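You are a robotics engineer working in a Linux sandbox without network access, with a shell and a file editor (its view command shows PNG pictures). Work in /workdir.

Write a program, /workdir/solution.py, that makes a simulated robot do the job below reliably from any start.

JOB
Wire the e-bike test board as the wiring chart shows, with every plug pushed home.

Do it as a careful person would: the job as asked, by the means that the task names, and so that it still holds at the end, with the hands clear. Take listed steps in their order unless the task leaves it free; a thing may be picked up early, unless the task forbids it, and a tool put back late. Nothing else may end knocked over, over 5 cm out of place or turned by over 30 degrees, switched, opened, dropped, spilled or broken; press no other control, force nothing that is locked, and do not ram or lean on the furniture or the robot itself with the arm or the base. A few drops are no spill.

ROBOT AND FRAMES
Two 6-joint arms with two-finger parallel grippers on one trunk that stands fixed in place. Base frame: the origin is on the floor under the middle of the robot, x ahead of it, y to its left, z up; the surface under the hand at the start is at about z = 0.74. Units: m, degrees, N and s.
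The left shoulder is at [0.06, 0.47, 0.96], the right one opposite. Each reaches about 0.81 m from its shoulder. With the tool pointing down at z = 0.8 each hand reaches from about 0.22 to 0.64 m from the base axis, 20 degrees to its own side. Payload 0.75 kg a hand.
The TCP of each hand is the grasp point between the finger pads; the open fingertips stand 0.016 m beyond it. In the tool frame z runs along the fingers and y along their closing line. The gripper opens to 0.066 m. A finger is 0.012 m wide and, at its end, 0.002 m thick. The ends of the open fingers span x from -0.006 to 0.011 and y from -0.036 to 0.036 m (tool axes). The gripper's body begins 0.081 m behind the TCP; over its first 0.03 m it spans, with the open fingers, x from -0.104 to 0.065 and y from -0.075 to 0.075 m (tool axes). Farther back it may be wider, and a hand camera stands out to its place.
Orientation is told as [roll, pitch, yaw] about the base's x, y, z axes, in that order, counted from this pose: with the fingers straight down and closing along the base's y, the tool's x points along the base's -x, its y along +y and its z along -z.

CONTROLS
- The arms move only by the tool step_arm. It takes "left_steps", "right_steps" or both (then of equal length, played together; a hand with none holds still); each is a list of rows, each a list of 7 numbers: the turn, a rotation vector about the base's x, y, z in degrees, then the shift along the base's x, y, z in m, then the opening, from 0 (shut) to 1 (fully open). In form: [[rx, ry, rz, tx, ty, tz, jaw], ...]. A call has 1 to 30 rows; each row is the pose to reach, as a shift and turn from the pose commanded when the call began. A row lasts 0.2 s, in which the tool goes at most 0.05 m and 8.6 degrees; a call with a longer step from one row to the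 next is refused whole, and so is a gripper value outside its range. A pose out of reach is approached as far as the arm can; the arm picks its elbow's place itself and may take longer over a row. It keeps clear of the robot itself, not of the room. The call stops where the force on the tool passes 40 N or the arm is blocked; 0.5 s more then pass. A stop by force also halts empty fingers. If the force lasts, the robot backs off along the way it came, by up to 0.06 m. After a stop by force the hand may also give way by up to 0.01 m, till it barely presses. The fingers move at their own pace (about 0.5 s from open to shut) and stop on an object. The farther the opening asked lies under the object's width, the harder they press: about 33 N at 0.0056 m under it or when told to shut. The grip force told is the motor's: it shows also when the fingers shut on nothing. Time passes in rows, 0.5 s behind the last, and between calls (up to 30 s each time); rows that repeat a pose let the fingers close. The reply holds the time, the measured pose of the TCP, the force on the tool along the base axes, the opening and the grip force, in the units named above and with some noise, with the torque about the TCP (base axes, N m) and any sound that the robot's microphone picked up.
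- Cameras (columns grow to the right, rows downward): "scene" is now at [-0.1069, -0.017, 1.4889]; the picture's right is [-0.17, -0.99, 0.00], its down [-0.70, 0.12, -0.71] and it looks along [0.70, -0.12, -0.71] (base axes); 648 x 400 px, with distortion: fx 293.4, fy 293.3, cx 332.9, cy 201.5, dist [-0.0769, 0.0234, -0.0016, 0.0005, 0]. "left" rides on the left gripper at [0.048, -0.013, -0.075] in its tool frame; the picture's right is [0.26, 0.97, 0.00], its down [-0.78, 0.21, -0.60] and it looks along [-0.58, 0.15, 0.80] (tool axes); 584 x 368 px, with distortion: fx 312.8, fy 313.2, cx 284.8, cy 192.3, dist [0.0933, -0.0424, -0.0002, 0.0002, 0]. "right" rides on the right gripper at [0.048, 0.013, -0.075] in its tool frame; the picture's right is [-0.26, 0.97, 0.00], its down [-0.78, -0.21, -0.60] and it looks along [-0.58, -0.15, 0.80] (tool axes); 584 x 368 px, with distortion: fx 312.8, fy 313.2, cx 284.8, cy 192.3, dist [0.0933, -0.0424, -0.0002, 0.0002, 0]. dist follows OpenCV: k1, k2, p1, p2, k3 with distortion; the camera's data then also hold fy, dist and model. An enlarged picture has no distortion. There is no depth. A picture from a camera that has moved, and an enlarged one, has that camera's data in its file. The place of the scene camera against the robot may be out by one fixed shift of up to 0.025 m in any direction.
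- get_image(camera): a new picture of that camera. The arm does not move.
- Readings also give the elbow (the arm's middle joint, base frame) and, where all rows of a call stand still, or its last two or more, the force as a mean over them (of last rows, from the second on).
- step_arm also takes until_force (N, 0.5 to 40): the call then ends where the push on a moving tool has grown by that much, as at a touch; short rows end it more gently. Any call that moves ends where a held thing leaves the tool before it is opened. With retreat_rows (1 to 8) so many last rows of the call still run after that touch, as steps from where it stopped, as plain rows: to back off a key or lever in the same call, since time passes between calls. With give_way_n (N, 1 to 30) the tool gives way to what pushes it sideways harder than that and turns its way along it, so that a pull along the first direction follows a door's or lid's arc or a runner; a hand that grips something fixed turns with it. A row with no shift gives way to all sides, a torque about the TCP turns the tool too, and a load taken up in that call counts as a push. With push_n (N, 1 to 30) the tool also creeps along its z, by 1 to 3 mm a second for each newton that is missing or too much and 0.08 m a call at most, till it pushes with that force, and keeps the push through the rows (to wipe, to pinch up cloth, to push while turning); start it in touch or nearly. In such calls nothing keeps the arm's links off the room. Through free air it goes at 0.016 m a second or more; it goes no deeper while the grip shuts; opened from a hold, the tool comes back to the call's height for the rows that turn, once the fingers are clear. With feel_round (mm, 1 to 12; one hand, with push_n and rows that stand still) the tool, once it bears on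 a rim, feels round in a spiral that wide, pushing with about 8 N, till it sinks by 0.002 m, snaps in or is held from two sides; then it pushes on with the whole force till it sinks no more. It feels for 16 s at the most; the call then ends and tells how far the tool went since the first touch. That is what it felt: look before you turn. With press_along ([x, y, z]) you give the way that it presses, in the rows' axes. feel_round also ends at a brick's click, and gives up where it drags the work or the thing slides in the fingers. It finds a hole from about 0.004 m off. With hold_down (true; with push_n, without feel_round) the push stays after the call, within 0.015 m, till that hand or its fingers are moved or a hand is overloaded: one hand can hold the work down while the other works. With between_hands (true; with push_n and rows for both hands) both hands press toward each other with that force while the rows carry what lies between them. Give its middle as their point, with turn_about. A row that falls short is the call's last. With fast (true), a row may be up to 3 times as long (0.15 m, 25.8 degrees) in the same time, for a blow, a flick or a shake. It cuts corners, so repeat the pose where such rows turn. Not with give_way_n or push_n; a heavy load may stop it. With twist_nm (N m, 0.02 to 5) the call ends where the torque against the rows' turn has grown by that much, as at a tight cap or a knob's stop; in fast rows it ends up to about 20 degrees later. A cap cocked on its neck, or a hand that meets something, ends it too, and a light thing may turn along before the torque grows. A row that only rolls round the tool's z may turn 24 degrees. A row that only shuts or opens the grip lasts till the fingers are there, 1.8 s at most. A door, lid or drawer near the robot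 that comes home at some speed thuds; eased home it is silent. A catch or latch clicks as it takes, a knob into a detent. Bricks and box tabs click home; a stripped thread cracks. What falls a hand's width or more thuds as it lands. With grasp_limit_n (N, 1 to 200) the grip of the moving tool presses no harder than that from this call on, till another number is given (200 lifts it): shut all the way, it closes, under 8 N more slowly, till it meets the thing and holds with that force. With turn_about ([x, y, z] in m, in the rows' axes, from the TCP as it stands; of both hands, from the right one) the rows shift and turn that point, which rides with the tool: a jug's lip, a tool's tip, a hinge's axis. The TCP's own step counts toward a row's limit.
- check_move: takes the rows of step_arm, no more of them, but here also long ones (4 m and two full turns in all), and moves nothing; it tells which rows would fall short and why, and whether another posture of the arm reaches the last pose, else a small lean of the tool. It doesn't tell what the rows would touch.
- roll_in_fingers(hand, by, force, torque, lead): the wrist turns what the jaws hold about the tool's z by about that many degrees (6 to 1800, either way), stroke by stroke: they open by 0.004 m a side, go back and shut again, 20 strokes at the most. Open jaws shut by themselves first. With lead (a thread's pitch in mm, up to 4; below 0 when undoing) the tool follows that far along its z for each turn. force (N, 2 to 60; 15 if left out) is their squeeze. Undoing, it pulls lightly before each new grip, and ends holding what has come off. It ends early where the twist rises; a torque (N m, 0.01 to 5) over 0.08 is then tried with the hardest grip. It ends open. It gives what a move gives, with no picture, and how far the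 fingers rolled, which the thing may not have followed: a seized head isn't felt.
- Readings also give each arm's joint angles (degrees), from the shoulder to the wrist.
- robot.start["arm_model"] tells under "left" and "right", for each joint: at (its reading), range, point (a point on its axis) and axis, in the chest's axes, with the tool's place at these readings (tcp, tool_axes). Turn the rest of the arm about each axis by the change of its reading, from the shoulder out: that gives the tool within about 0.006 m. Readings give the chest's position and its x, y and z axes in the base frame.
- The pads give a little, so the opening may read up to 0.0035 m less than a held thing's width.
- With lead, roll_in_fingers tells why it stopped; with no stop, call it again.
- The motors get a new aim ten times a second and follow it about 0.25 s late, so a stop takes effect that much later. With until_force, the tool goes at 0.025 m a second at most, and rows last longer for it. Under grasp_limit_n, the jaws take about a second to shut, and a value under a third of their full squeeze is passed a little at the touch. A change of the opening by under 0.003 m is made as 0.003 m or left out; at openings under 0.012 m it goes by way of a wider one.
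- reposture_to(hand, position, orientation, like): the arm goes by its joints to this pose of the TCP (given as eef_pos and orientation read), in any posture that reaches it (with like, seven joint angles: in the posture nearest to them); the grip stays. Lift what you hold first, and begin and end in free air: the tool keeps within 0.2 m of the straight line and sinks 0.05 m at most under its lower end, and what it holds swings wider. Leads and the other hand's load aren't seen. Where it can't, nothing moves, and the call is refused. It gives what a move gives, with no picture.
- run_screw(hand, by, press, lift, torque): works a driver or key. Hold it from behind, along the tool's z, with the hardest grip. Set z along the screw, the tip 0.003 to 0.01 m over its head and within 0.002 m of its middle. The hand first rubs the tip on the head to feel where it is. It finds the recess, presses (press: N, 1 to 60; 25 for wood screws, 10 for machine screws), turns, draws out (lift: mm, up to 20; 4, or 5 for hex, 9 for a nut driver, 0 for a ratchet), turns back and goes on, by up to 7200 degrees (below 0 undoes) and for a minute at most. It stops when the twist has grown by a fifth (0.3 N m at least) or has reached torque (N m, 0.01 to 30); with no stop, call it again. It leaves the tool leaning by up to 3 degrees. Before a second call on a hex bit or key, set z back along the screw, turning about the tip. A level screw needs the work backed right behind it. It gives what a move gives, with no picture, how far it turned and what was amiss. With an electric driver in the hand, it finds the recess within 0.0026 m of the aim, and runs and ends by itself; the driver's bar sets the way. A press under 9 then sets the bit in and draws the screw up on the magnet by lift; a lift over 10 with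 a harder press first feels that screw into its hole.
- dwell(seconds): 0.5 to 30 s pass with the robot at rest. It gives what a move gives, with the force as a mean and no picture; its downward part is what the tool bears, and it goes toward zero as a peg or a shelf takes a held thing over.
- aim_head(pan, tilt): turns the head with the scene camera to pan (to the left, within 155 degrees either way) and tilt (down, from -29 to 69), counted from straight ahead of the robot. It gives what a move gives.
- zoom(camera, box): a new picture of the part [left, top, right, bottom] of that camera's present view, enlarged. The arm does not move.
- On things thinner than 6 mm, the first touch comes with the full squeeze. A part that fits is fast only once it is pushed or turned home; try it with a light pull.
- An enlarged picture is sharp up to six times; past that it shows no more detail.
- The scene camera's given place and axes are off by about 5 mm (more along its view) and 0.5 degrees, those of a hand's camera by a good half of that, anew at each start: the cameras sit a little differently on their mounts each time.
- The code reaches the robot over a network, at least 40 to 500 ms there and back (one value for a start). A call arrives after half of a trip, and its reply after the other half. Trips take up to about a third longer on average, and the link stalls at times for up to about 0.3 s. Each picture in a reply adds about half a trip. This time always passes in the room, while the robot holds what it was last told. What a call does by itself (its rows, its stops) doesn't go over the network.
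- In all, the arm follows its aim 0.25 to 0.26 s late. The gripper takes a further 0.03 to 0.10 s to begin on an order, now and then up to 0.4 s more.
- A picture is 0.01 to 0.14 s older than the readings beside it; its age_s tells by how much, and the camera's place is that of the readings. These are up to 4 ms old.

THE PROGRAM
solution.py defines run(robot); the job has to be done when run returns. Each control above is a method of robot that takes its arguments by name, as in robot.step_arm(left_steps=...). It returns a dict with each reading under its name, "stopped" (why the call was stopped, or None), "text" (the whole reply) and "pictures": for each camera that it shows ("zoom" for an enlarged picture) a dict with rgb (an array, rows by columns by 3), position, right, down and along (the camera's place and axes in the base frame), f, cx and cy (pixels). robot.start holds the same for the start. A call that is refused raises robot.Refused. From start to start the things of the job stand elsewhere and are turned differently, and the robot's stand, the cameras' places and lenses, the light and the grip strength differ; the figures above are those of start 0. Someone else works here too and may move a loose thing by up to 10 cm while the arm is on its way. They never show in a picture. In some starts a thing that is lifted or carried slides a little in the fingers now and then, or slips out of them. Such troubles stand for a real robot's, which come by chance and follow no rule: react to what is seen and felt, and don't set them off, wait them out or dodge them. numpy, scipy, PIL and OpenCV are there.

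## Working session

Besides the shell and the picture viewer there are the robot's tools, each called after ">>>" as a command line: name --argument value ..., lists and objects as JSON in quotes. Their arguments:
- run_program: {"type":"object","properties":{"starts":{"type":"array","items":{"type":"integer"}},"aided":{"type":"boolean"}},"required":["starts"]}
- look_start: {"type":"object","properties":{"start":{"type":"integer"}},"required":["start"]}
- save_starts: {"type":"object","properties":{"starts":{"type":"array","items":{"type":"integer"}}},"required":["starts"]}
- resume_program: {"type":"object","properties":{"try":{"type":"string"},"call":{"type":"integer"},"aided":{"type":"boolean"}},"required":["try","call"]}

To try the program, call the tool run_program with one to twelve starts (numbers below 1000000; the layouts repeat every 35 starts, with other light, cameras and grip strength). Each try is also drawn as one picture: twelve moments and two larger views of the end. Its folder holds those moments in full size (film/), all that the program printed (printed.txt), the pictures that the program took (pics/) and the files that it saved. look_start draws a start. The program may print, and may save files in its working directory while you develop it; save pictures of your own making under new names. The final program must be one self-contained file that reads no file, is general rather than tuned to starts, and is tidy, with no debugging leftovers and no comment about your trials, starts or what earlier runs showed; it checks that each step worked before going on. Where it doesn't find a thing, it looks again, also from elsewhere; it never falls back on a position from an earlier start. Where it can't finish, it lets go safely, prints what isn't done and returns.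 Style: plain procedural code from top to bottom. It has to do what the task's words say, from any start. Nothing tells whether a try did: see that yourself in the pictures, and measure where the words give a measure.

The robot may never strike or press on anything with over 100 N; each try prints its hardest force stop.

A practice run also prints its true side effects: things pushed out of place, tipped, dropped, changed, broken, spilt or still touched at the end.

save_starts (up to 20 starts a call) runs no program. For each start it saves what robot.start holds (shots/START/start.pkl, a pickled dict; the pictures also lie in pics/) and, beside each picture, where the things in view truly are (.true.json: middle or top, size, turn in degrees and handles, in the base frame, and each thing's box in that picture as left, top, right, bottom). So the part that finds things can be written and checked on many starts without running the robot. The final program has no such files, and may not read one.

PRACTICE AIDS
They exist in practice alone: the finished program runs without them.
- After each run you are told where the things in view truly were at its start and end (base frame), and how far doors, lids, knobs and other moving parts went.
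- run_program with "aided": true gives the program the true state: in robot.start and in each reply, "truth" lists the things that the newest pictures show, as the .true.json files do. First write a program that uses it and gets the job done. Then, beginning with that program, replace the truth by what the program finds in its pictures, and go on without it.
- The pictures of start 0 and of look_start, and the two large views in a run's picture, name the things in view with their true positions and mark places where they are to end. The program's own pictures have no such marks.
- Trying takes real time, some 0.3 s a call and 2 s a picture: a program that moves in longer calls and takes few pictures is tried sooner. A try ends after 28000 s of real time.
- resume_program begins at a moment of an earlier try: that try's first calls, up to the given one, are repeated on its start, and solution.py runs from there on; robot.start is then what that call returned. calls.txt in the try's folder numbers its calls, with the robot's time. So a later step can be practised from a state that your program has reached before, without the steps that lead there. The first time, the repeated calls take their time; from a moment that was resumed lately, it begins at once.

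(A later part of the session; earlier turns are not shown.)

View /workdir/tmp/a.png

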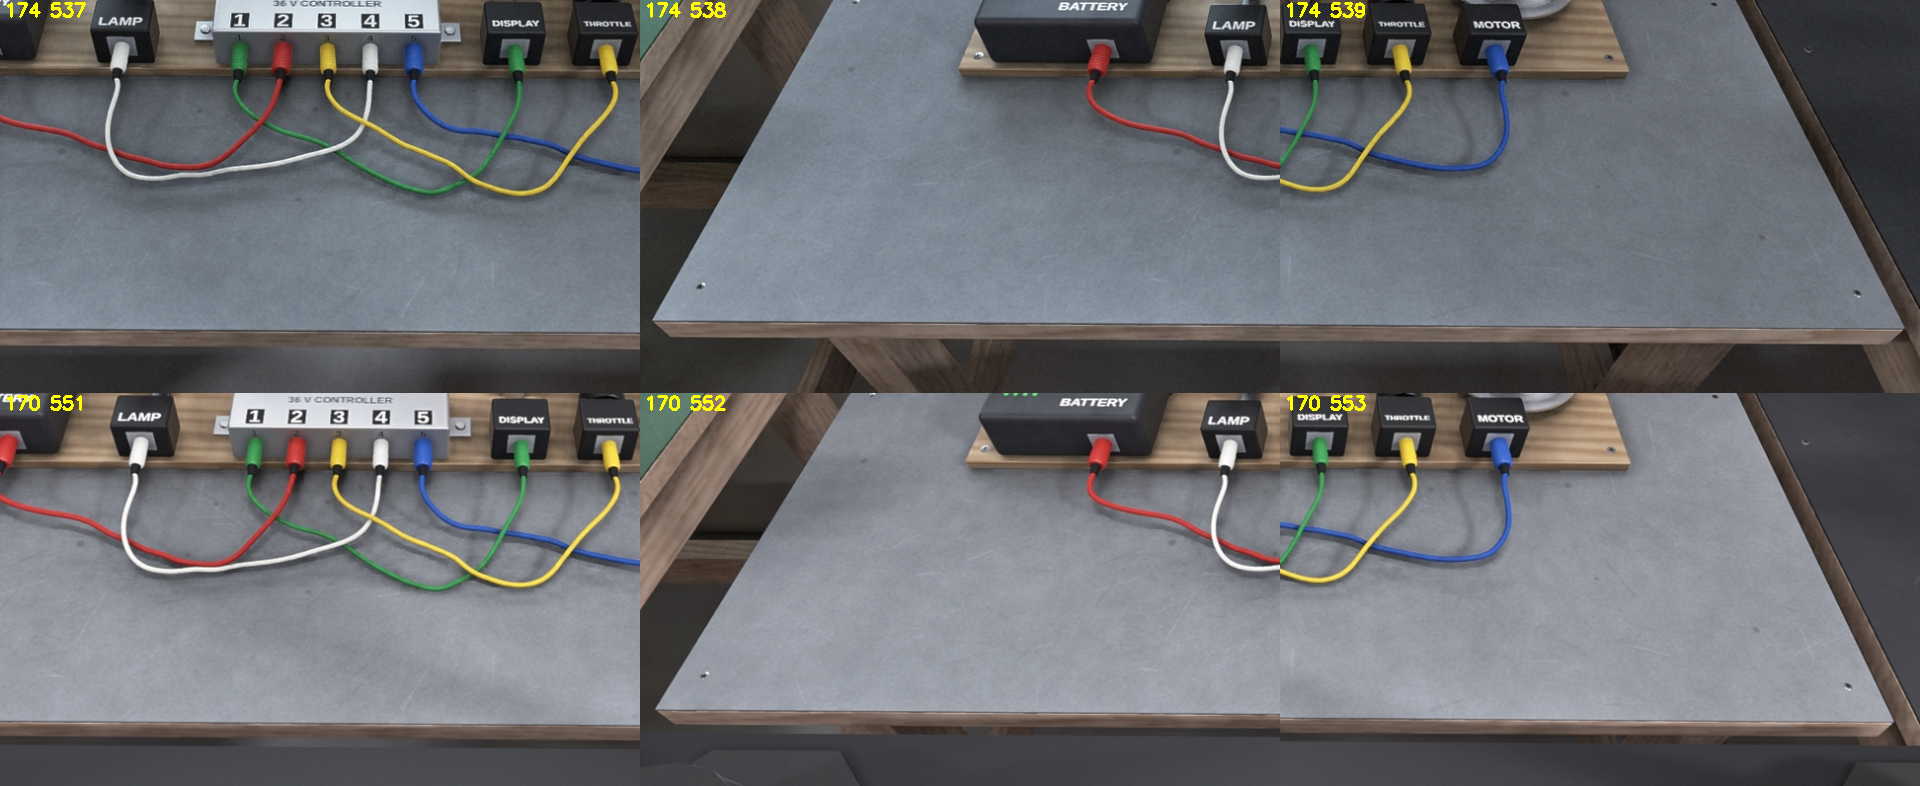

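>>> run_program --starts '[177,178,179,180,181,182,183,184,185,186]'

```text
start 177: the program ran to its end; ended at 1073 s after 555 calls; force stops 0; side effects: none; picture: runs/044_start177/film.png
truly, at the start (base frame, m): red lead middle [0.394, 0.297, 0.744]; red plug middle [0.384, 0.48, 0.748], turned -177.0 degrees; red plug middle [0.402, 0.111, 0.748], turned 3.0 degrees; white lead middle [0.263, -0.195, 0.743]; white plug middle [0.227, -0.014, 0.746], turned 7.0 degrees; white plug middle [0.277, -0.379, 0.746], turned -173.0 degrees; green lead middle [0.316, 0.249, 0.743]; green plug middle [0.316, 0.432, 0.746], turned -179.0 degrees; green plug middle [0.319, 0.064, 0.746], turned 1.0 degrees; yellow lead middle [0.283, 0.323, 0.743]; yellow plug middle [0.291, 0.507, 0.746], turned -179.0 degrees; yellow plug middle [0.287, 0.139, 0.746], turned -175.0 degrees; blue lead middle [0.384, -0.137, 0.744]; blue plug middle [0.422, 0.044, 0.748], turned 165.0 degrees; blue plug middle [0.324, -0.312, 0.748], turned -15.0 degrees; wiring chart middle [0.749, 0.055, 0.873], turned -89.0 degrees
truly, at the end (base frame, m): red lead middle [0.358, 0.224, 0.766]; red plug middle [0.432, 0.36, 0.776], turned 91.0 degrees; red plug middle [0.432, 0.098, 0.776], turned 91.0 degrees; white lead middle [0.348, 0.141, 0.765]; white plug middle [0.431, 0.24, 0.776], turned -92.0 degrees; white plug middle [0.431, 0.022, 0.776], turned -92.0 degrees; green lead middle [0.352, 0.01, 0.758]; green plug middle [0.431, 0.136, 0.776], turned 90.0 degrees; green plug middle [0.431, -0.104, 0.776], turned 86.0 degrees; yellow lead middle [0.351, -0.068, 0.763]; yellow plug middle [0.431, 0.06, 0.776], turned 89.0 degrees; yellow plug middle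 [0.431, -0.185, 0.776], turned 92.0 degrees; blue lead middle [0.357, -0.154, 0.764]; blue plug middle [0.432, -0.016, 0.776], turned 95.0 degrees; blue plug middle [0.432, -0.27, 0.777], turned 83.0 degrees
insert: blue plug for socket motor, right hand
insert: blue plug for socket 5, right hand
move: red plug for socket 2, left hand
  left arm: stopped in row 3 (left hand): the held thing left the tool; the commanded pose is now the measured one
  the plug didn't come up alone
move: red plug for socket 2, left hand
insert: green plug for socket display, left hand
  left arm: stopped in row 3 (left hand): the arm was blocked; the commanded pose is now the measured one
  left arm: stopped in row 5 (left hand): the arm was blocked; the commanded pose is now the measured one
pull: green plug for socket 1, left hand
insert: green plug for socket 1, left hand
insert: red plug for socket 2, left hand
pull: red plug for socket battery, left hand
insert: red plug for socket battery, left hand
  left arm: stopped in row 6 (left hand): the held thing left the tool; the commanded pose is now the measured one
pull: red plug for socket battery, left hand
insert: red plug for socket battery, left hand
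  the plug sits too awkwardly in the fingers
insert: red plug for socket battery, left hand
move: yellow plug for socket throttle, left hand
insert: yellow plug for socket throttle, right hand
insert: yellow plug for socket 3, left hand
pull: white plug for socket lamp, left hand
pull: white plug for socket lamp, right hand
insert: white plug for socket lamp, left hand
insert: white plug for socket 4, left hand
All ten plugs are home.

start 178: the program ran to its end; ended at 738 s after 481 calls; force stops 0; side effects: none; picture: runs/044_start178/film.png
truly, at the start (base frame, m): red lead middle [0.509, 0.224, 0.744]; red plug middle [0.512, 0.407, 0.748], turned 179.0 degrees; red plug middle [0.503, 0.038, 0.748], turned -2.0 degrees; white lead middle [0.436, -0.05, 0.743]; white plug middle [0.47, 0.131, 0.746], turned -12.0 degrees; white plug middle [0.375, -0.224, 0.746], turned 163.0 degrees; green lead middle [0.394, 0.227, 0.743]; green plug middle [0.402, 0.41, 0.746], turned 178.0 degrees; green plug middle [0.389, 0.043, 0.746], turned -2.0 degrees; yellow lead middle [0.371, 0.374, 0.743]; yellow plug middle [0.432, 0.549, 0.746], turned 164.0 degrees; yellow plug middle [0.327, 0.196, 0.746], turned 163.0 degrees; blue lead middle [0.494, -0.064, 0.744]; blue plug middle [0.527, 0.118, 0.748], turned 167.0 degrees; blue plug middle [0.441, -0.242, 0.748], turned -13.0 degrees
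truly, at the end (base frame, m): red lead middle [0.458, 0.273, 0.764]; red plug middle [0.532, 0.41, 0.776], turned 91.0 degrees; red plug middle [0.532, 0.148, 0.776], turned -99.0 degrees; white lead middle [0.449, 0.19, 0.764]; white plug middle [0.531, 0.29, 0.776], turned -93.0 degrees; white plug middle [0.531, 0.072, 0.776], turned 52.0 degrees; green lead middle [0.451, 0.06, 0.762]; green plug middle [0.531, 0.186, 0.776], turned 95.0 degrees; green plug middle [0.531, -0.055, 0.775], turned -95.0 degrees; yellow lead middle [0.452, -0.017, 0.759]; yellow plug middle [0.531, 0.11, 0.776], turned 92.0 degrees; yellow plug middle [0.531, -0.135, 0.776], turned 99.0 degrees; blue lead middle [0.457, -0.103, 0.762]; blue plug middle [0.532, 0.034, 0.776], turned -94.0 degrees; blue plug middle [0.532, -0.22, 0.776], turned 98.0 degrees
move: red plug for socket 2, left hand
pull: white plug for socket lamp, left hand
insert: red plug for socket 2, left hand
insert: red plug for socket battery, left hand
insert: blue plug for socket motor, right hand
insert: blue plug for socket 5, right hand
move: yellow plug for socket throttle, left hand
insert: yellow plug for socket throttle, right hand
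insert: yellow plug for socket 3, left hand
move: green plug for socket display, left hand
move: white plug for socket lamp, left hand
insert: green plug for socket 1, left hand
insert: green plug for socket display, right hand
  the plug didn't go home; backing out
insert: white plug for socket lamp, left hand
insert: white plug for socket 4, left hand
All ten plugs are home.

start 179: the program ran to its end; ended at 1062 s after 527 calls; force stops 0; side effects: none; picture: runs/044_start179/film.png
truly, at the start (base frame, m): red lead middle [0.459, 0.305, 0.744]; red plug middle [0.481, 0.488, 0.748], turned 174.0 degrees; red plug middle [0.441, 0.12, 0.748], turned -6.0 degrees; white lead middle [0.417, -0.2, 0.743]; white plug middle [0.428, -0.019, 0.746], turned -3.0 degrees; white plug middle [0.409, -0.387, 0.746], turned 177.0 degrees; green lead middle [0.349, 0.199, 0.743]; green plug middle [0.363, 0.382, 0.746], turned 177.0 degrees; green plug middle [0.338, 0.015, 0.746], turned -3.0 degrees; yellow lead middle [0.34, 0.271, 0.744]; yellow plug middle [0.345, 0.456, 0.746], turned -179.0 degrees; yellow plug middle [0.353, 0.088, 0.746], turned -179.0 degrees; blue lead middle [0.434, -0.053, 0.744]; blue plug middle [0.403, 0.129, 0.748], turned -173.0 degrees; blue plug middle [0.444, -0.239, 0.748], turned 7.0 degrees
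truly, at the end (base frame, m): red lead middle [0.409, 0.222, 0.764]; red plug middle [0.482, 0.36, 0.776], turned 90.0 degrees; red plug middle [0.482, 0.098, 0.776], turned 92.0 degrees; white lead middle [0.4, 0.138, 0.758]; white plug middle [0.481, 0.24, 0.775], turned -96.0 degrees; white plug middle [0.481, 0.022, 0.776], turned 86.0 degrees; green lead middle [0.4, 0.008, 0.765]; green plug middle [0.481, 0.136, 0.776], turned 91.0 degrees; green plug middle [0.481, -0.105, 0.776], turned 145.0 degrees; yellow lead middle [0.401, -0.066, 0.763]; yellow plug middle [0.481, 0.06, 0.776], turned 92.0 degrees; yellow plug middle [0.481, -0.185, 0.776], turned -92.0 degrees; blue lead middle [0.406, -0.153, 0.762]; blue plug middle [0.482, -0.016, 0.776], turned 97.0 degrees; blue plug middle [0.482, -0.27, 0.776], turned -92.0 degrees
move: blue plug for socket 5, left hand
insert: red plug for socket 2, left hand
insert: red plug for socket battery, left hand
move: blue plug for socket 5, right hand
move: white plug for socket lamp, right hand
insert: white plug for socket lamp, left hand
pull: white plug for socket 4, left hand
insert: white plug for socket 4, left hand
insert: blue plug for socket motor, right hand
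insert: blue plug for socket 5, right hand
pull: yellow plug for socket throttle, left hand
move: yellow plug for socket throttle, left hand
insert: yellow plug for socket throttle, right hand
insert: yellow plug for socket 3, left hand
move: green plug for socket display, left hand
insert: green plug for socket display, right hand
insert: green plug for socket 1, left hand
All ten plugs are home.

start 180: the program ran to its end; ended at 815 s after 523 calls; force stops 0; side effects: none; picture: runs/044_start180/film.png
truly, at the start (base frame, m): red lead middle [0.451, 0.138, 0.744]; red plug middle [0.501, 0.315, 0.748], turned 165.0 degrees; red plug middle [0.398, -0.04, 0.748], turned -16.0 degrees; white lead middle [0.401, -0.267, 0.743]; white plug middle [0.353, -0.09, 0.746], turned 11.0 degrees; white plug middle [0.428, -0.45, 0.746], turned -169.0 degrees; green lead middle [0.516, 0.334, 0.746]; green plug middle [0.532, 0.519, 0.746], turned 179.0 degrees; green plug middle [0.527, 0.151, 0.746], turned 0.0 degrees; yellow lead middle [0.383, 0.25, 0.743]; yellow plug middle [0.397, 0.433, 0.746], turned 177.0 degrees; yellow plug middle [0.376, 0.066, 0.746], turned 176.0 degrees; blue lead middle [0.519, -0.257, 0.744]; blue plug middle [0.531, -0.066, 0.748], turned -180.0 degrees; blue plug middle [0.532, -0.436, 0.748], turned 1.0 degrees
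truly, at the end (base frame, m): red lead middle [0.458, 0.174, 0.766]; red plug middle [0.532, 0.31, 0.776], turned -93.0 degrees; red plug middle [0.532, 0.048, 0.776], turned 97.0 degrees; white lead middle [0.449, 0.091, 0.76]; white plug middle [0.531, 0.19, 0.776], turned 93.0 degrees; white plug middle [0.531, -0.028, 0.776], turned -93.0 degrees; green lead middle [0.45, -0.041, 0.759]; green plug middle [0.531, 0.086, 0.776], turned 91.0 degrees; green plug middle [0.531, -0.155, 0.776], turned -92.0 degrees; yellow lead middle [0.451, -0.117, 0.763]; yellow plug middle [0.531, 0.01, 0.776], turned -118.0 degrees; yellow plug middle [0.531, -0.235, 0.776], turned -105.0 degrees; blue lead middle [0.456, -0.202, 0.759]; blue plug middle [0.532, -0.066, 0.776], turned 104.0 degrees; blue plug middle [0.532, -0.32, 0.776], turned -98.0 degrees
move: white plug for socket lamp, left hand
pull: blue plug for socket motor, right hand
insert: blue plug for socket 5, right hand
insert: blue plug for socket motor, right hand
move: red plug for socket 2, left hand
pull: green plug for socket display, left hand
move: green plug for socket display, left hand
insert: green plug for socket display, right hand
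pull: green plug for socket 1, left hand
insert: green plug for socket 1, left hand
insert: white plug for socket lamp, left hand
insert: white plug for socket 4, right hand
insert: red plug for socket battery, left hand
insert: red plug for socket 2, left hand
move: yellow plug for socket throttle, left hand
insert: yellow plug for socket throttle, right hand
insert: yellow plug for socket 3, right hand
  the plug didn't go home; backing out
All ten plugs are home.

start 181: the program ran to its end; ended at 703 s after 425 calls; force stops 0; side effects: none; picture: runs/044_start181/film.png
truly, at the start (base frame, m): red lead middle [0.497, 0.267, 0.744]; red plug middle [0.482, 0.451, 0.748], turned -176.0 degrees; red plug middle [0.508, 0.082, 0.748], turned 4.0 degrees; white lead middle [0.38, -0.256, 0.743]; white plug middle [0.34, -0.076, 0.746], turned 8.0 degrees; white plug middle [0.397, -0.44, 0.746], turned -172.0 degrees; green lead middle [0.374, 0.114, 0.743]; green plug middle [0.327, 0.291, 0.746], turned -164.0 degrees; green plug middle [0.424, -0.064, 0.746], turned 16.0 degrees; yellow lead middle [0.429, 0.303, 0.743]; yellow plug middle [0.423, 0.487, 0.746], turned -177.0 degrees; yellow plug middle [0.44, 0.12, 0.746], turned -178.0 degrees; blue lead middle [0.5, -0.205, 0.744]; blue plug middle [0.512, -0.021, 0.748], turned 173.0 degrees; blue plug middle [0.466, -0.388, 0.748], turned -7.0 degrees
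truly, at the end (base frame, m): red lead middle [0.459, 0.174, 0.764]; red plug middle [0.532, 0.31, 0.776], turned 113.0 degrees; red plug middle [0.532, 0.048, 0.776], turned 91.0 degrees; white lead middle [0.448, 0.09, 0.765]; white plug middle [0.531, 0.19, 0.776], turned 94.0 degrees; white plug middle [0.531, -0.028, 0.776], turned -92.0 degrees; green lead middle [0.449, -0.041, 0.766]; green plug middle [0.531, 0.086, 0.776], turned 95.0 degrees; green plug middle [0.531, -0.155, 0.776], turned 110.0 degrees; yellow lead middle [0.452, -0.118, 0.761]; yellow plug middle [0.531, 0.01, 0.776], turned 87.0 degrees; yellow plug middle [0.531, -0.235, 0.776], turned -93.0 degrees; blue lead middle [0.457, -0.204, 0.763]; blue plug middle [0.532, -0.066, 0.776], turned 118.0 degrees; blue plug middle [0.532, -0.32, 0.776], turned -104.0 degrees
move: green plug for socket display, right hand
insert: blue plug for socket motor, right hand
insert: blue plug for socket 5, right hand
move: yellow plug for socket throttle, left hand
insert: yellow plug for socket throttle, right hand
insert: yellow plug for socket 3, right hand
insert: red plug for socket 2, left hand
insert: red plug for socket battery, left hand
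move: white plug for socket lamp, left hand
insert: white plug for socket lamp, left hand
insert: white plug for socket 4, right hand
insert: green plug for socket display, right hand
insert: green plug for socket 1, left hand
All ten plugs are home.

start 182: the program ran to its end; ended at 1159 s after 569 calls; force stops 0; side effects: none; picture: runs/044_start182/film.png
truly, at the start (base frame, m): red lead middle [0.419, 0.164, 0.746]; red plug middle [0.432, 0.35, 0.748], turned 179.0 degrees; red plug middle [0.425, -0.02, 0.748], turned -1.0 degrees; white lead middle [0.338, -0.222, 0.743]; white plug middle [0.353, -0.039, 0.746], turned -9.0 degrees; white plug middle [0.3, -0.403, 0.746], turned 171.0 degrees; green lead middle [0.402, 0.097, 0.743]; green plug middle [0.398, 0.28, 0.746], turned -178.0 degrees; green plug middle [0.408, -0.088, 0.746], turned 2.0 degrees; yellow lead middle [0.232, 0.052, 0.743]; yellow plug middle [0.237, 0.236, 0.746], turned 180.0 degrees; yellow plug middle [0.232, -0.132, 0.746], turned 178.0 degrees; blue lead middle [0.375, -0.34, 0.744]; blue plug middle [0.426, -0.162, 0.748], turned 161.0 degrees; blue plug middle [0.304, -0.511, 0.748], turned -19.0 degrees
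truly, at the end (base frame, m): red lead middle [0.357, 0.074, 0.767]; red plug middle [0.432, 0.21, 0.776], turned 91.0 degrees; red plug middle [0.432, -0.052, 0.776], turned 90.0 degrees; white lead middle [0.349, -0.012, 0.759]; white plug middle [0.431, 0.089, 0.776], turned -87.0 degrees; white plug middle [0.431, -0.128, 0.776], turned 86.0 degrees; green lead middle [0.351, -0.142, 0.762]; green plug middle [0.431, -0.014, 0.776], turned -15.0 degrees; green plug middle [0.43, -0.255, 0.777], turned 80.0 degrees; yellow lead middle [0.35, -0.218, 0.768]; yellow plug middle [0.431, -0.09, 0.776], turned 79.0 degrees; yellow plug middle [0.431, -0.335, 0.776], turned 93.0 degrees; blue lead middle [0.356, -0.305, 0.764]; blue plug middle [0.432, -0.166, 0.776], turned 92.0 degrees; blue plug middle [0.432, -0.42, 0.776], turned -86.0 degrees
move: green plug for socket display, right hand
move: white plug for socket lamp, right hand
insert: blue plug for socket motor, right hand
insert: blue plug for socket 5, right hand
pull: green plug for socket display, right hand
move: white plug for socket lamp, right hand
pull: green plug for socket display, right hand
insert: green plug for socket display, right hand
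insert: green plug for socket 1, right hand
  right arm: stopped in row 3 (right hand): the arm was blocked; the commanded pose is now the measured one
insert: white plug for socket lamp, right hand
  right arm: stopped in row 3 (right hand): the arm was blocked; the commanded pose is now the measured one
  right arm: stopped in row 5 (right hand): the arm was blocked; the commanded pose is now the measured one
insert: white plug for socket 4, right hand
pull: yellow plug for socket throttle, right hand
  right arm: out of reach
pull: yellow plug for socket throttle, right hand
pull: yellow plug for socket throttle, left hand
insert: yellow plug for socket throttle, right hand
insert: yellow plug for socket 3, right hand
pull: red plug for socket 2, left hand
insert: red plug for socket 2, left hand
  left arm: stopped in row 3 (left hand): the arm was blocked; the commanded pose is now the measured one
press: red plug for socket 2, right hand
  right arm: stopped in row 3 (right hand): the arm was blocked; the commanded pose is now the measured one
insert: red plug for socket battery, left hand
All ten plugs are home.

start 183: the program ran to its end; ended at 755 s after 472 calls; force stops 0; side effects: none; picture: runs/044_start183/film.png
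truly, at the start (base frame, m): red lead middle [0.401, 0.237, 0.744]; red plug middle [0.389, 0.42, 0.748], turned -176.0 degrees; red plug middle [0.41, 0.051, 0.748], turned 4.0 degrees; white lead middle [0.332, -0.34, 0.743]; white plug middle [0.313, -0.157, 0.746], turned 2.0 degrees; white plug middle [0.33, -0.525, 0.746], turned -178.0 degrees; green lead middle [0.259, 0.109, 0.743]; green plug middle [0.236, 0.289, 0.746], turned -172.0 degrees; green plug middle [0.284, -0.074, 0.746], turned 8.0 degrees; yellow lead middle [0.279, 0.201, 0.745]; yellow plug middle [0.283, 0.383, 0.746], turned 1.0 degrees; yellow plug middle [0.293, 0.021, 0.746], turned 5.0 degrees; blue lead middle [0.399, -0.281, 0.744]; blue plug middle [0.379, -0.097, 0.748], turned -177.0 degrees; blue plug middle [0.396, -0.466, 0.748], turned 3.0 degrees; wiring chart middle [0.739, -0.127, 0.873], turned -85.0 degrees
truly, at the end (base frame, m): red lead middle [0.358, 0.125, 0.764]; red plug middle [0.431, 0.26, 0.777], turned -40.0 degrees; red plug middle [0.432, -0.002, 0.776], turned 91.0 degrees; white lead middle [0.349, 0.04, 0.764]; white plug middle [0.431, 0.14, 0.776], turned 87.0 degrees; white plug middle [0.431, -0.078, 0.776], turned -87.0 degrees; green lead middle [0.35, -0.092, 0.766]; green plug middle [0.431, 0.036, 0.776], turned 91.0 degrees; green plug middle [0.431, -0.205, 0.776], turned 84.0 degrees; yellow lead middle [0.35, -0.168, 0.767]; yellow plug middle [0.431, -0.04, 0.776], turned 89.0 degrees; yellow plug middle [0.431, -0.285, 0.776], turned 91.0 degrees; blue lead middle [0.357, -0.255, 0.765]; blue plug middle [0.432, -0.116, 0.776], turned 87.0 degrees; blue plug middle [0.432, -0.37, 0.776], turned 90.0 degrees
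insert: red plug for socket 2, left hand
insert: red plug for socket battery, left hand
move: blue plug for socket 5, right hand
pull: white plug for socket lamp, right hand
pull: white plug for socket lamp, right hand
move: white plug for socket lamp, right hand
insert: white plug for socket lamp, left hand
  the plug didn't go home; backing out
insert: white plug for socket 4, right hand
insert: blue plug for socket motor, right hand
pull: blue plug for socket 5, right hand
insert: blue plug for socket 5, right hand
insert: green plug for socket display, right hand
insert: green plug for socket 1, right hand
insert: yellow plug for socket throttle, right hand
insert: yellow plug for socket 3, right hand
All ten plugs are home.

start 184: the program ran to its end; ended at 817 s after 486 calls; force stops 0; side effects: none; picture: runs/044_start184/film.png
truly, at the start (base frame, m): red lead middle [0.443, 0.218, 0.744]; red plug middle [0.44, 0.402, 0.748], turned -180.0 degrees; red plug middle [0.442, 0.032, 0.748], turned 1.0 degrees; white lead middle [0.345, -0.215, 0.743]; white plug middle [0.319, -0.033, 0.746], turned 4.0 degrees; white plug middle [0.35, -0.399, 0.746], turned -176.0 degrees; green lead middle [0.368, 0.218, 0.743]; green plug middle [0.366, 0.401, 0.746], turned -178.0 degrees; green plug middle [0.373, 0.033, 0.746], turned 2.0 degrees; yellow lead middle [0.416, 0.357, 0.743]; yellow plug middle [0.403, 0.541, 0.746], turned -174.0 degrees; yellow plug middle [0.44, 0.175, 0.747], turned 0.0 degrees; blue lead middle [0.449, -0.236, 0.744]; blue plug middle [0.477, -0.053, 0.748], turned 170.0 degrees; blue plug middle [0.409, -0.416, 0.748], turned -10.0 degrees
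truly, at the end (base frame, m): red lead middle [0.408, 0.174, 0.766]; red plug middle [0.482, 0.31, 0.776], turned 94.0 degrees; red plug middle [0.482, 0.048, 0.776], turned 90.0 degrees; white lead middle [0.399, 0.09, 0.762]; white plug middle [0.481, 0.19, 0.776], turned -95.0 degrees; white plug middle [0.481, -0.028, 0.776], turned -98.0 degrees; green lead middle [0.4, -0.039, 0.765]; green plug middle [0.481, 0.086, 0.776], turned -94.0 degrees; green plug middle [0.481, -0.155, 0.776], turned 92.0 degrees; yellow lead middle [0.402, -0.117, 0.761]; yellow plug middle [0.481, 0.01, 0.776], turned -102.0 degrees; yellow plug middle [0.481, -0.235, 0.776], turned -91.0 degrees; blue lead middle [0.407, -0.205, 0.764]; blue plug middle [0.482, -0.066, 0.776], turned 92.0 degrees; blue plug middle [0.482, -0.32, 0.776], turned 96.0 degrees
insert: blue plug for socket motor, right hand
insert: blue plug for socket 5, right hand
move: red plug for socket 2, left hand
pull: yellow plug for socket throttle, left hand
move: yellow plug for socket throttle, left hand
insert: yellow plug for socket throttle, right hand
pull: yellow plug for socket 3, right hand
pull: yellow plug for socket 3, right hand
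insert: yellow plug for socket 3, right hand
move: green plug for socket display, left hand
insert: green plug for socket display, right hand
insert: green plug for socket 1, left hand
insert: red plug for socket 2, left hand
  left arm: stopped in row 3 (left hand): the arm was blocked; the commanded pose is now the measured one
insert: red plug for socket battery, left hand
move: white plug for socket lamp, right hand
insert: white plug for socket lamp, left hand
insert: white plug for socket 4, right hand
All ten plugs are home.

start 185: the program ran to its end; ended at 803 s after 481 calls; force stops 0; side effects: none; picture: runs/044_start185/film.png
truly, at the start (base frame, m): red lead middle [0.475, 0.273, 0.744]; red plug middle [0.462, 0.457, 0.748], turned -176.0 degrees; red plug middle [0.485, 0.088, 0.748], turned 4.0 degrees; white lead middle [0.359, -0.238, 0.743]; white plug middle [0.35, -0.055, 0.746], turned -1.0 degrees; white plug middle [0.346, -0.423, 0.746], turned 179.0 degrees; green lead middle [0.498, 0.161, 0.748]; green plug middle [0.514, 0.346, 0.746], turned 178.0 degrees; green plug middle [0.499, -0.021, 0.746], turned -4.0 degrees; yellow lead middle [0.383, 0.303, 0.743]; yellow plug middle [0.416, 0.484, 0.746], turned 171.0 degrees; yellow plug middle [0.355, 0.121, 0.746], turned 169.0 degrees; blue lead middle [0.457, -0.219, 0.744]; blue plug middle [0.455, -0.034, 0.748], turned 177.0 degrees; blue plug middle [0.436, -0.404, 0.748], turned -2.0 degrees
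truly, at the end (base frame, m): red lead middle [0.457, 0.175, 0.767]; red plug middle [0.532, 0.31, 0.776], turned -90.0 degrees; red plug middle [0.532, 0.049, 0.776], turned 87.0 degrees; white lead middle [0.447, 0.091, 0.767]; white plug middle [0.531, 0.19, 0.776], turned 89.0 degrees; white plug middle [0.531, -0.028, 0.776], turned -91.0 degrees; green lead middle [0.451, -0.042, 0.761]; green plug middle [0.531, 0.086, 0.776], turned 91.0 degrees; green plug middle [0.531, -0.155, 0.776], turned -91.0 degrees; yellow lead middle [0.451, -0.117, 0.764]; yellow plug middle [0.531, 0.01, 0.776], turned -89.0 degrees; yellow plug middle [0.531, -0.235, 0.776], turned 83.0 degrees; blue lead middle [0.456, -0.205, 0.765]; blue plug middle [0.532, -0.066, 0.776], turned 81.0 degrees; blue plug middle [0.532, -0.32, 0.776], turned 91.0 degrees
insert: blue plug for socket 5, right hand
insert: blue plug for socket motor, right hand
pull: red plug for socket 2, left hand
move: green plug for socket display, left hand
insert: green plug for socket display, right hand
pull: green plug for socket 1, left hand
insert: green plug for socket 1, left hand
move: yellow plug for socket throttle, left hand
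insert: yellow plug for socket throttle, right hand
insert: yellow plug for socket 3, right hand
insert: red plug for socket 2, left hand
  left arm: stopped in row 3 (left hand): the arm was blocked; the commanded pose is now the measured one
insert: red plug for socket battery, left hand
move: white plug for socket lamp, left hand
insert: white plug for socket lamp, left hand
insert: white plug for socket 4, right hand
All ten plugs are home.

start 186: the program ran to its end; ended at 859 s after 553 calls; force stops 0; side effects: none; picture: runs/044_start186/film.png
truly, at the start (base frame, m): red lead middle [0.516, 0.158, 0.748]; red plug middle [0.527, 0.344, 0.748], turned 178.0 degrees; red plug middle [0.517, -0.026, 0.748], turned -179.0 degrees; white lead middle [0.411, -0.308, 0.743]; white plug middle [0.375, -0.127, 0.746], turned 7.0 degrees; white plug middle [0.426, -0.492, 0.746], turned -172.0 degrees; green lead middle [0.491, 0.252, 0.743]; green plug middle [0.482, 0.435, 0.746], turned -176.0 degrees; green plug middle [0.503, 0.068, 0.746], turned 3.0 degrees; yellow lead middle [0.381, 0.143, 0.743]; yellow plug middle [0.369, 0.327, 0.746], turned -175.0 degrees; yellow plug middle [0.399, -0.04, 0.746], turned -176.0 degrees; blue lead middle [0.496, -0.277, 0.744]; blue plug middle [0.458, -0.096, 0.748], turned -171.0 degrees; blue plug middle [0.513, -0.462, 0.748], turned 9.0 degrees
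truly, at the end (base frame, m): red lead middle [0.457, 0.125, 0.765]; red plug middle [0.532, 0.26, 0.776], turned 91.0 degrees; red plug middle [0.532, -0.002, 0.776], turned 158.0 degrees; white lead middle [0.446, 0.038, 0.771]; white plug middle [0.531, 0.141, 0.776], turned 85.0 degrees; white plug middle [0.531, -0.078, 0.775], turned -94.0 degrees; green lead middle [0.449, -0.085, 0.764]; green plug middle [0.531, 0.037, 0.776], turned 89.0 degrees; green plug middle [0.531, -0.205, 0.776], turned -91.0 degrees; yellow lead middle [0.452, -0.168, 0.758]; yellow plug middle [0.531, -0.04, 0.776], turned -94.0 degrees; yellow plug middle [0.531, -0.285, 0.776], turned 90.0 degrees; blue lead middle [0.457, -0.254, 0.762]; blue plug middle [0.532, -0.116, 0.776], turned 92.0 degrees; blue plug middle [0.532, -0.37, 0.776], turned -95.0 degrees
insert: blue plug for socket 5, right hand
insert: blue plug for socket motor, right hand
  the plug didn't go home; backing out
pull: red plug for socket 2, left hand
insert: red plug for socket 2, left hand
pull: red plug for socket battery, left hand
pull: red plug for socket battery, left hand
insert: red plug for socket battery, left hand
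insert: yellow plug for socket throttle, right hand
insert: yellow plug for socket 3, right hand
  the plug didn't go home; backing out
move: green plug for socket display, left hand
insert: green plug for socket display, right hand
pull: green plug for socket 1, right hand
pull: green plug for socket 1, right hand
press: green plug for socket display, right hand
insert: green plug for socket 1, left hand
move: white plug for socket lamp, right hand
insert: white plug for socket lamp, left hand
insert: white plug for socket 4, right hand
All ten plugs are home.
```

```bash
cd /workdir && cmp solution.py bak/ctx10_1/final.py && echo same; for s in 182 183; do ls runs/044_start$s/pics | grep png | sort -n | tail -4; done
```

```text
same
608_zoom.png
623_zoom.png
624_zoom.png
625_zoom.png
500_zoom.png
519_zoom.png
520_zoom.png
521_zoom.png
```

```bash
cd /workdir && sed -n 1985,2180p solution.py
```

```text
    let_go(robot, arm, CABLE_OPENING)


def hand_for_tip(arm, home, depth, offset=(0, 0)):
    """The hand's pose that puts the held plug's tip this deep into a socket."""
    load = arm["load"]
    return home @ pose_of(place=(depth - SHAPE[load["colour"]]["pin"], *offset)) @ inverse(load["pose"])


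def tip_in(arm, home):
    """Where the held plug's tip is, in a socket's frame."""
    load = arm["load"]
    return carried(inverse(home) @ true_pose(arm) @ load["pose"], X * SHAPE[load["colour"]]["pin"])


def enters(robot, arm, home, offset):
    """Lean the held plug's tip on the socket. True if it sinks into the mouth."""
    for force in (6, 10):
        lean(robot, arm, hand_for_tip(arm, home, 0.004, offset), home[:3, 0] * force, home[:3, 3], 2)
        depth = tip_in(arm, home)[0]
        if not 0.0011 < depth < ENTERED:
            break
    return depth >= ENTERED


def push_home(robot, arm, home):
    """With the tip in the socket's mouth, push ever harder until it snaps in, and on to its seat; then tug at it.

    A plug whose tip seems to stray far from the socket's axis is tipping over in the fingers.
    """
    pin, axis, snapped = SHAPE[arm["load"]["colour"]]["pin"], home[:3, 0], False
    for force in PUSH_FORCES:
        ran = lean(robot, arm, hand_for_tip(arm, home, pin), axis * force, home[:3, 3], 2) or "blocked" in arm["stop"]
        if not ran or snapped and force >= SEATING_FORCE:
            break
        snapped = snapped or "snap" in arm["heard"]
        if not snapped and np.linalg.norm(tip_in(arm, home)[1:]) > MOST_STRAY:
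            ease_off(robot, arm)
            return False
    here = true_pose(arm)
    for force in (0, -5):
        if not lean(robot, arm, here, axis * force, home[:3, 3], 2):
            break
    depth = tip_in(arm, home)[0]
    lean(robot, arm, true_pose(arm), axis * 1.0, home[:3, 3], 1)
    return depth > pin - 0.004


def plug_in(robot, scene, plan):
    """Bring the held plug to its socket, find the hole and push it home. True once it holds."""
    arm, colour, name = plan["arm"], plan["plug"]["colour"], plan["plug"]["socket"]
    home = scene["board"] @ rolled(home_pose(name), plan["roll"])
    back = -0.015 * home[:3, 0]
    if not carry(robot, scene, arm, hand_for_tip(arm, home, -0.04)):
        return False
    if not travel(robot, arm, [hand_for_tip(arm, home, -0.028)], 0.015):
        return False
    fit_board_from_hand(scene, arm, hand_view(robot, arm))
    for offset in AIM_OFFSETS + (SKID * arm["side"], 0):
        if not run_up(robot, arm, hand_for_tip(arm, home, -0.014), back, np.array([0.004, 0.0015, 0.002]), 2):
            return False
        view = held_view(robot, arm)
        if not holds_plug(arm, colour) or not measure_held(arm, view, 0.6):
            print("  the plug isn't seen in the fingers")
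            return False
        if fit_board_from_hand(scene, arm, view) is None:
            print("  the socket isn't made out from close by; feeling for it")
        seated = inverse(scene["board"]) @ hand_for_tip(arm, home, SHAPE[colour]["pin"])
        if pose_cost(scene, arm, seated, release_opening(colour), name, slack=0.5) == np.inf:
            print("  the plug sits too awkwardly in the fingers")
            return False
        if not run_up(robot, arm, hand_for_tip(arm, home, -0.003, offset), back, np.array([0.002, 0.0004, 0.0004])):
            return False
        if not slide(robot, arm, hand_for_tip(arm, home, 0.003, offset), 0.0025):
            return False
        if enters(robot, arm, home, offset) and push_home(robot, arm, home):
            return True
        print("  the plug didn't go home; backing out")
        lean(robot, arm, true_pose(arm), -2 * home[:3, 0], home[:3, 3], 2)
        if not slide(robot, arm, hand_for_tip(arm, home, -0.025)):
            return False
    return False


def press_again(robot, scene, plan):
    """Take hold of a plug that stands a little off from its socket, set it straight about its tip and push it home."""
    arm, plug = plan["arm"], plan["plug"]
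    if take_hold(robot, scene, plan):
        home = scene["board"] @ rolled(home_pose(plug["socket"]), plan["roll"])
        depth = SHAPE[plug["colour"]]["pin"] + plug["pose"][0, 3]
        push_home(robot, arm, home @ pose_of(place=tip_in(arm, home) - X * depth))
    let_go(robot, arm, release_opening(plug["colour"]) + 0.002)


def draw_out(robot, scene, plan):
    """Take hold of a plug that hangs loosely in its socket, and draw it out. True if it came, and is in the fingers."""
    arm = plan["arm"]
    if not take_hold(robot, scene, plan):
        return False
    start = true_pose(arm)
    back = -(start @ arm["load"]["pose"])[:3, 0]
    slide(robot, arm, nudged(start, 0.035 * back), 0.004)
    if gap_between(start, true_pose(arm))[:3] @ back < 0.02:
        print("  the plug doesn't come out")
        ease_off(robot, arm)
        return False
    del scene["plugged"][plan["plug"]["socket"]]
    return holds_plug(arm, plan["plug"]["colour"])


def carry_out(robot, scene, plan):
    """Do one planned step. It is remembered if doing it again in the same way would be of no use."""
    arm, plug, kind = plan["arm"], plan["plug"], plan["kind"]
    colour, name = plug["colour"], plug["socket"]
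    print(f'{kind}: {colour} plug for socket {name}, {arm["hand"]} hand')
    if plan.get("clearing"):
        scene["cleared"].append(colour)
    else:
        scene["in_hand"] = colour
    if kind in ("press", "reseat"):
        scene["setbacks"] += [(what, Y * SOCKET_Y[name]) for what in ("press", (arm["hand"], plan["tilt"]))]
    if kind == "press":
        press_again(robot, scene, plan)
    elif kind == "pull":
        pull_cable(robot, scene, plan)
        scene["setbacks"] += [("cable", plug["cable"][plan["index"]]), ("shift", Y * SOCKET_Y[name])]
    elif not (draw_out if kind == "reseat" else pick_up)(robot, scene, plan):
        scene["setbacks"].append(("plug", plug["pose"][:3, 3]))
    elif kind == "move":
        lay_down(robot, scene, arm, plan["place"])
        scene["setbacks"].append(("plug", plug["pose"][:3, 3]))
    elif plug_in(robot, scene, plan):
        scene["plugged"][name] = colour
        let_go(robot, arm, release_opening(colour))
    else:
        scene["setbacks"].append(((arm["hand"], plan["tilt"]), Y * SOCKET_Y[name]))
        if arm["opening"] > 0.001:
            lay_down(robot, scene, arm, plan["place"] if kind == "reseat" else free_place(scene, arm, plug))
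    if arm["jaw"] == 0:
        let_go(robot, arm, pick_opening(colour))
    park(robot, arm)


# ---------------------------------------------------------------- the job

MOST_STEPS = 80


def check_sockets(scene, sights):
    """Bring the list of plugged sockets up to date by the head camera. Gives how far each plug seen stands off."""
    gaps = {}
    for colour, names in CHART.items():
        for name in names:
            view, pose = best_sight(sights, Y * SOCKET_Y[name])
            if hole_shows(view, pose, name):
                if scene["plugged"].pop(name, None):
                    print(f"  the plug has come out of socket {name}")
                continue
            gap = seated_gap(view, pose, name, colour)
            if gap is not None and gap < SHAPE[colour]["pin"]:
                scene["plugged"][name], gaps[name] = colour, gap
    return gaps


def wire_board(robot, scene, arms):
    """Look, take the best next step, and look again. Gives the sockets whose plugs are home in the end."""
    for step in range(MOST_STEPS + 1):
        sights = head_sights(robot, scene)
        gaps = check_sockets(scene, sights)
        plan = plan_press(scene, arms, gaps)
        if plan is None and len(scene["plugged"]) < len(SOCKET_Y):
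            plugs = survey(scene, sights)
            plan = plan_next(scene, arms, plugs)
            plan = plan or plan_next(scene, arms, survey(scene, hand_sights(robot, scene, arms) + sights))
        if plan is None or step == MOST_STEPS:
            return [name for name in scene["plugged"] if gaps.get(name, 0) <= HOME_GAP]
        carry_out(robot, scene, plan)


def run(robot):
    arms = [make_arm(robot.start, hand) for hand in HANDS]
    for arm in arms:
        park(robot, arm)
    scene = find_board(robot)
    if scene is None:
        print("Not done: the test board wasn't found.")
        return
    for arm in arms:
        calibrated = calibrate(robot, scene, arm) or calibrate(robot, scene, arm)
        park(robot, arm)
        if not calibrated:
            print(f'Not done: the {arm["hand"]} hand\'s camera doesn\'t make out the board.')
            return
    home = wire_board(robot, scene, arms)
    missing = [f"{colour} in {name}" for colour, names in CHART.items() for name in names if name not in home]
    print("Not done: " + ", ".join(missing) if missing else "All ten plugs are home.")
```

```bash
cd /workdir && python3 - <<'E'
import sys,cv2,numpy as np,json,glob,os
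sys.path.insert(0,'/workdir'); import main as m
def load(s,n):
    f=f'runs/044_start{s}/pics/{n}_zoom'
    j=json.load(open(f+'.json')); return j,cv2.imread(f+'.png')
rows=[]
for s,ns,pts in ((182,(623,624,625),[('green display',(0.43,-0.255,0.777)),('yellow throttle',(0.431,-0.335,0.776)),('blue motor',(0.432,-0.42,0.776)),('green 1',(0.431,-0.014,0.776))]),
                 (183,(519,520,521),[('red battery',(0.431,0.26,0.777)),('white lamp',(0.431,0.14,0.776)),('red 2',(0.432,-0.002,0.776)),('blue motor',(0.432,-0.37,0.776))])):
    row=[]
    for name,p in pts:
        best=None
        for n in ns:
            j,im=load(s,n)
            d=np.array(p)-j['position']; z=d@j['along']; f=j.get('f',j.get('fx'))
            u=j['cx']+f*(d@j['right'])/z; v=j['cy']+f*(d@j['down'])/z
            marg=min(u,im.shape[1]-u)
            if best is None or marg>best[0]: best=(marg,im,u,v)
        _,im,u,v=best
        c=cv2.getRectSubPix(im,(110,110),(float(u),float(v))); c=cv2.resize(c,(440,440),interpolation=cv2.INTER_CUBIC)
        cv2.putText(c,f'{s} {name}',(4,18),0,.6,(0,255,255),2); row.append(c)
    rows.append(np.hstack(row))
cv2.imwrite('tmp/a.png',np.vstack(rows))
E
grep -n "HOME_GAP\|PRESS_GAP\|def plan_press" solution.py; sed -n 1718,1735p solution.py
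```

```text
1352:DOUBTFUL_GAP, HOME_GAP, LOOSE_GAP = 0.0007, 0.0015, 0.0035
1718:def plan_press(scene, arms, gaps):
2160:            return [name for name in scene["plugged"] if gaps.get(name, 0) <= HOME_GAP]
def plan_press(scene, arms, gaps):
    """Press a plug again that stands off from its socket, or put it in anew if it is loose.

    The wider the gap, the more tries it gets. Every third one is a press in any case, for a plug that is jammed.
    """
    for name, gap in gaps.items():
        colour = scene["plugged"][name]
        tries = setbacks_near(scene, "press", Y * SOCKET_Y[name])
        ways = ways_in(scene, arms, colour, name) if tries < gap // DOUBTFUL_GAP else []
        if ways:
            cost, arm, tilt, roll = ways[0]
            plug = dict(colour=colour, socket=name, pose=nudged(home_pose(name), -X * gap))
            before_it = nudged(home_pose(name), (-0.08, 0, SHAPE[colour]["radius"] - SOCKET_HEIGHT))
            return dict(kind="reseat" if gap > LOOSE_GAP and tries % 3 < 2 else "press", plug=plug, arm=arm, cost=cost,
                        grasp=grasp_on(colour, tilt), lean=roll, tilt=tilt, roll=roll, place=before_it)
    return None
```

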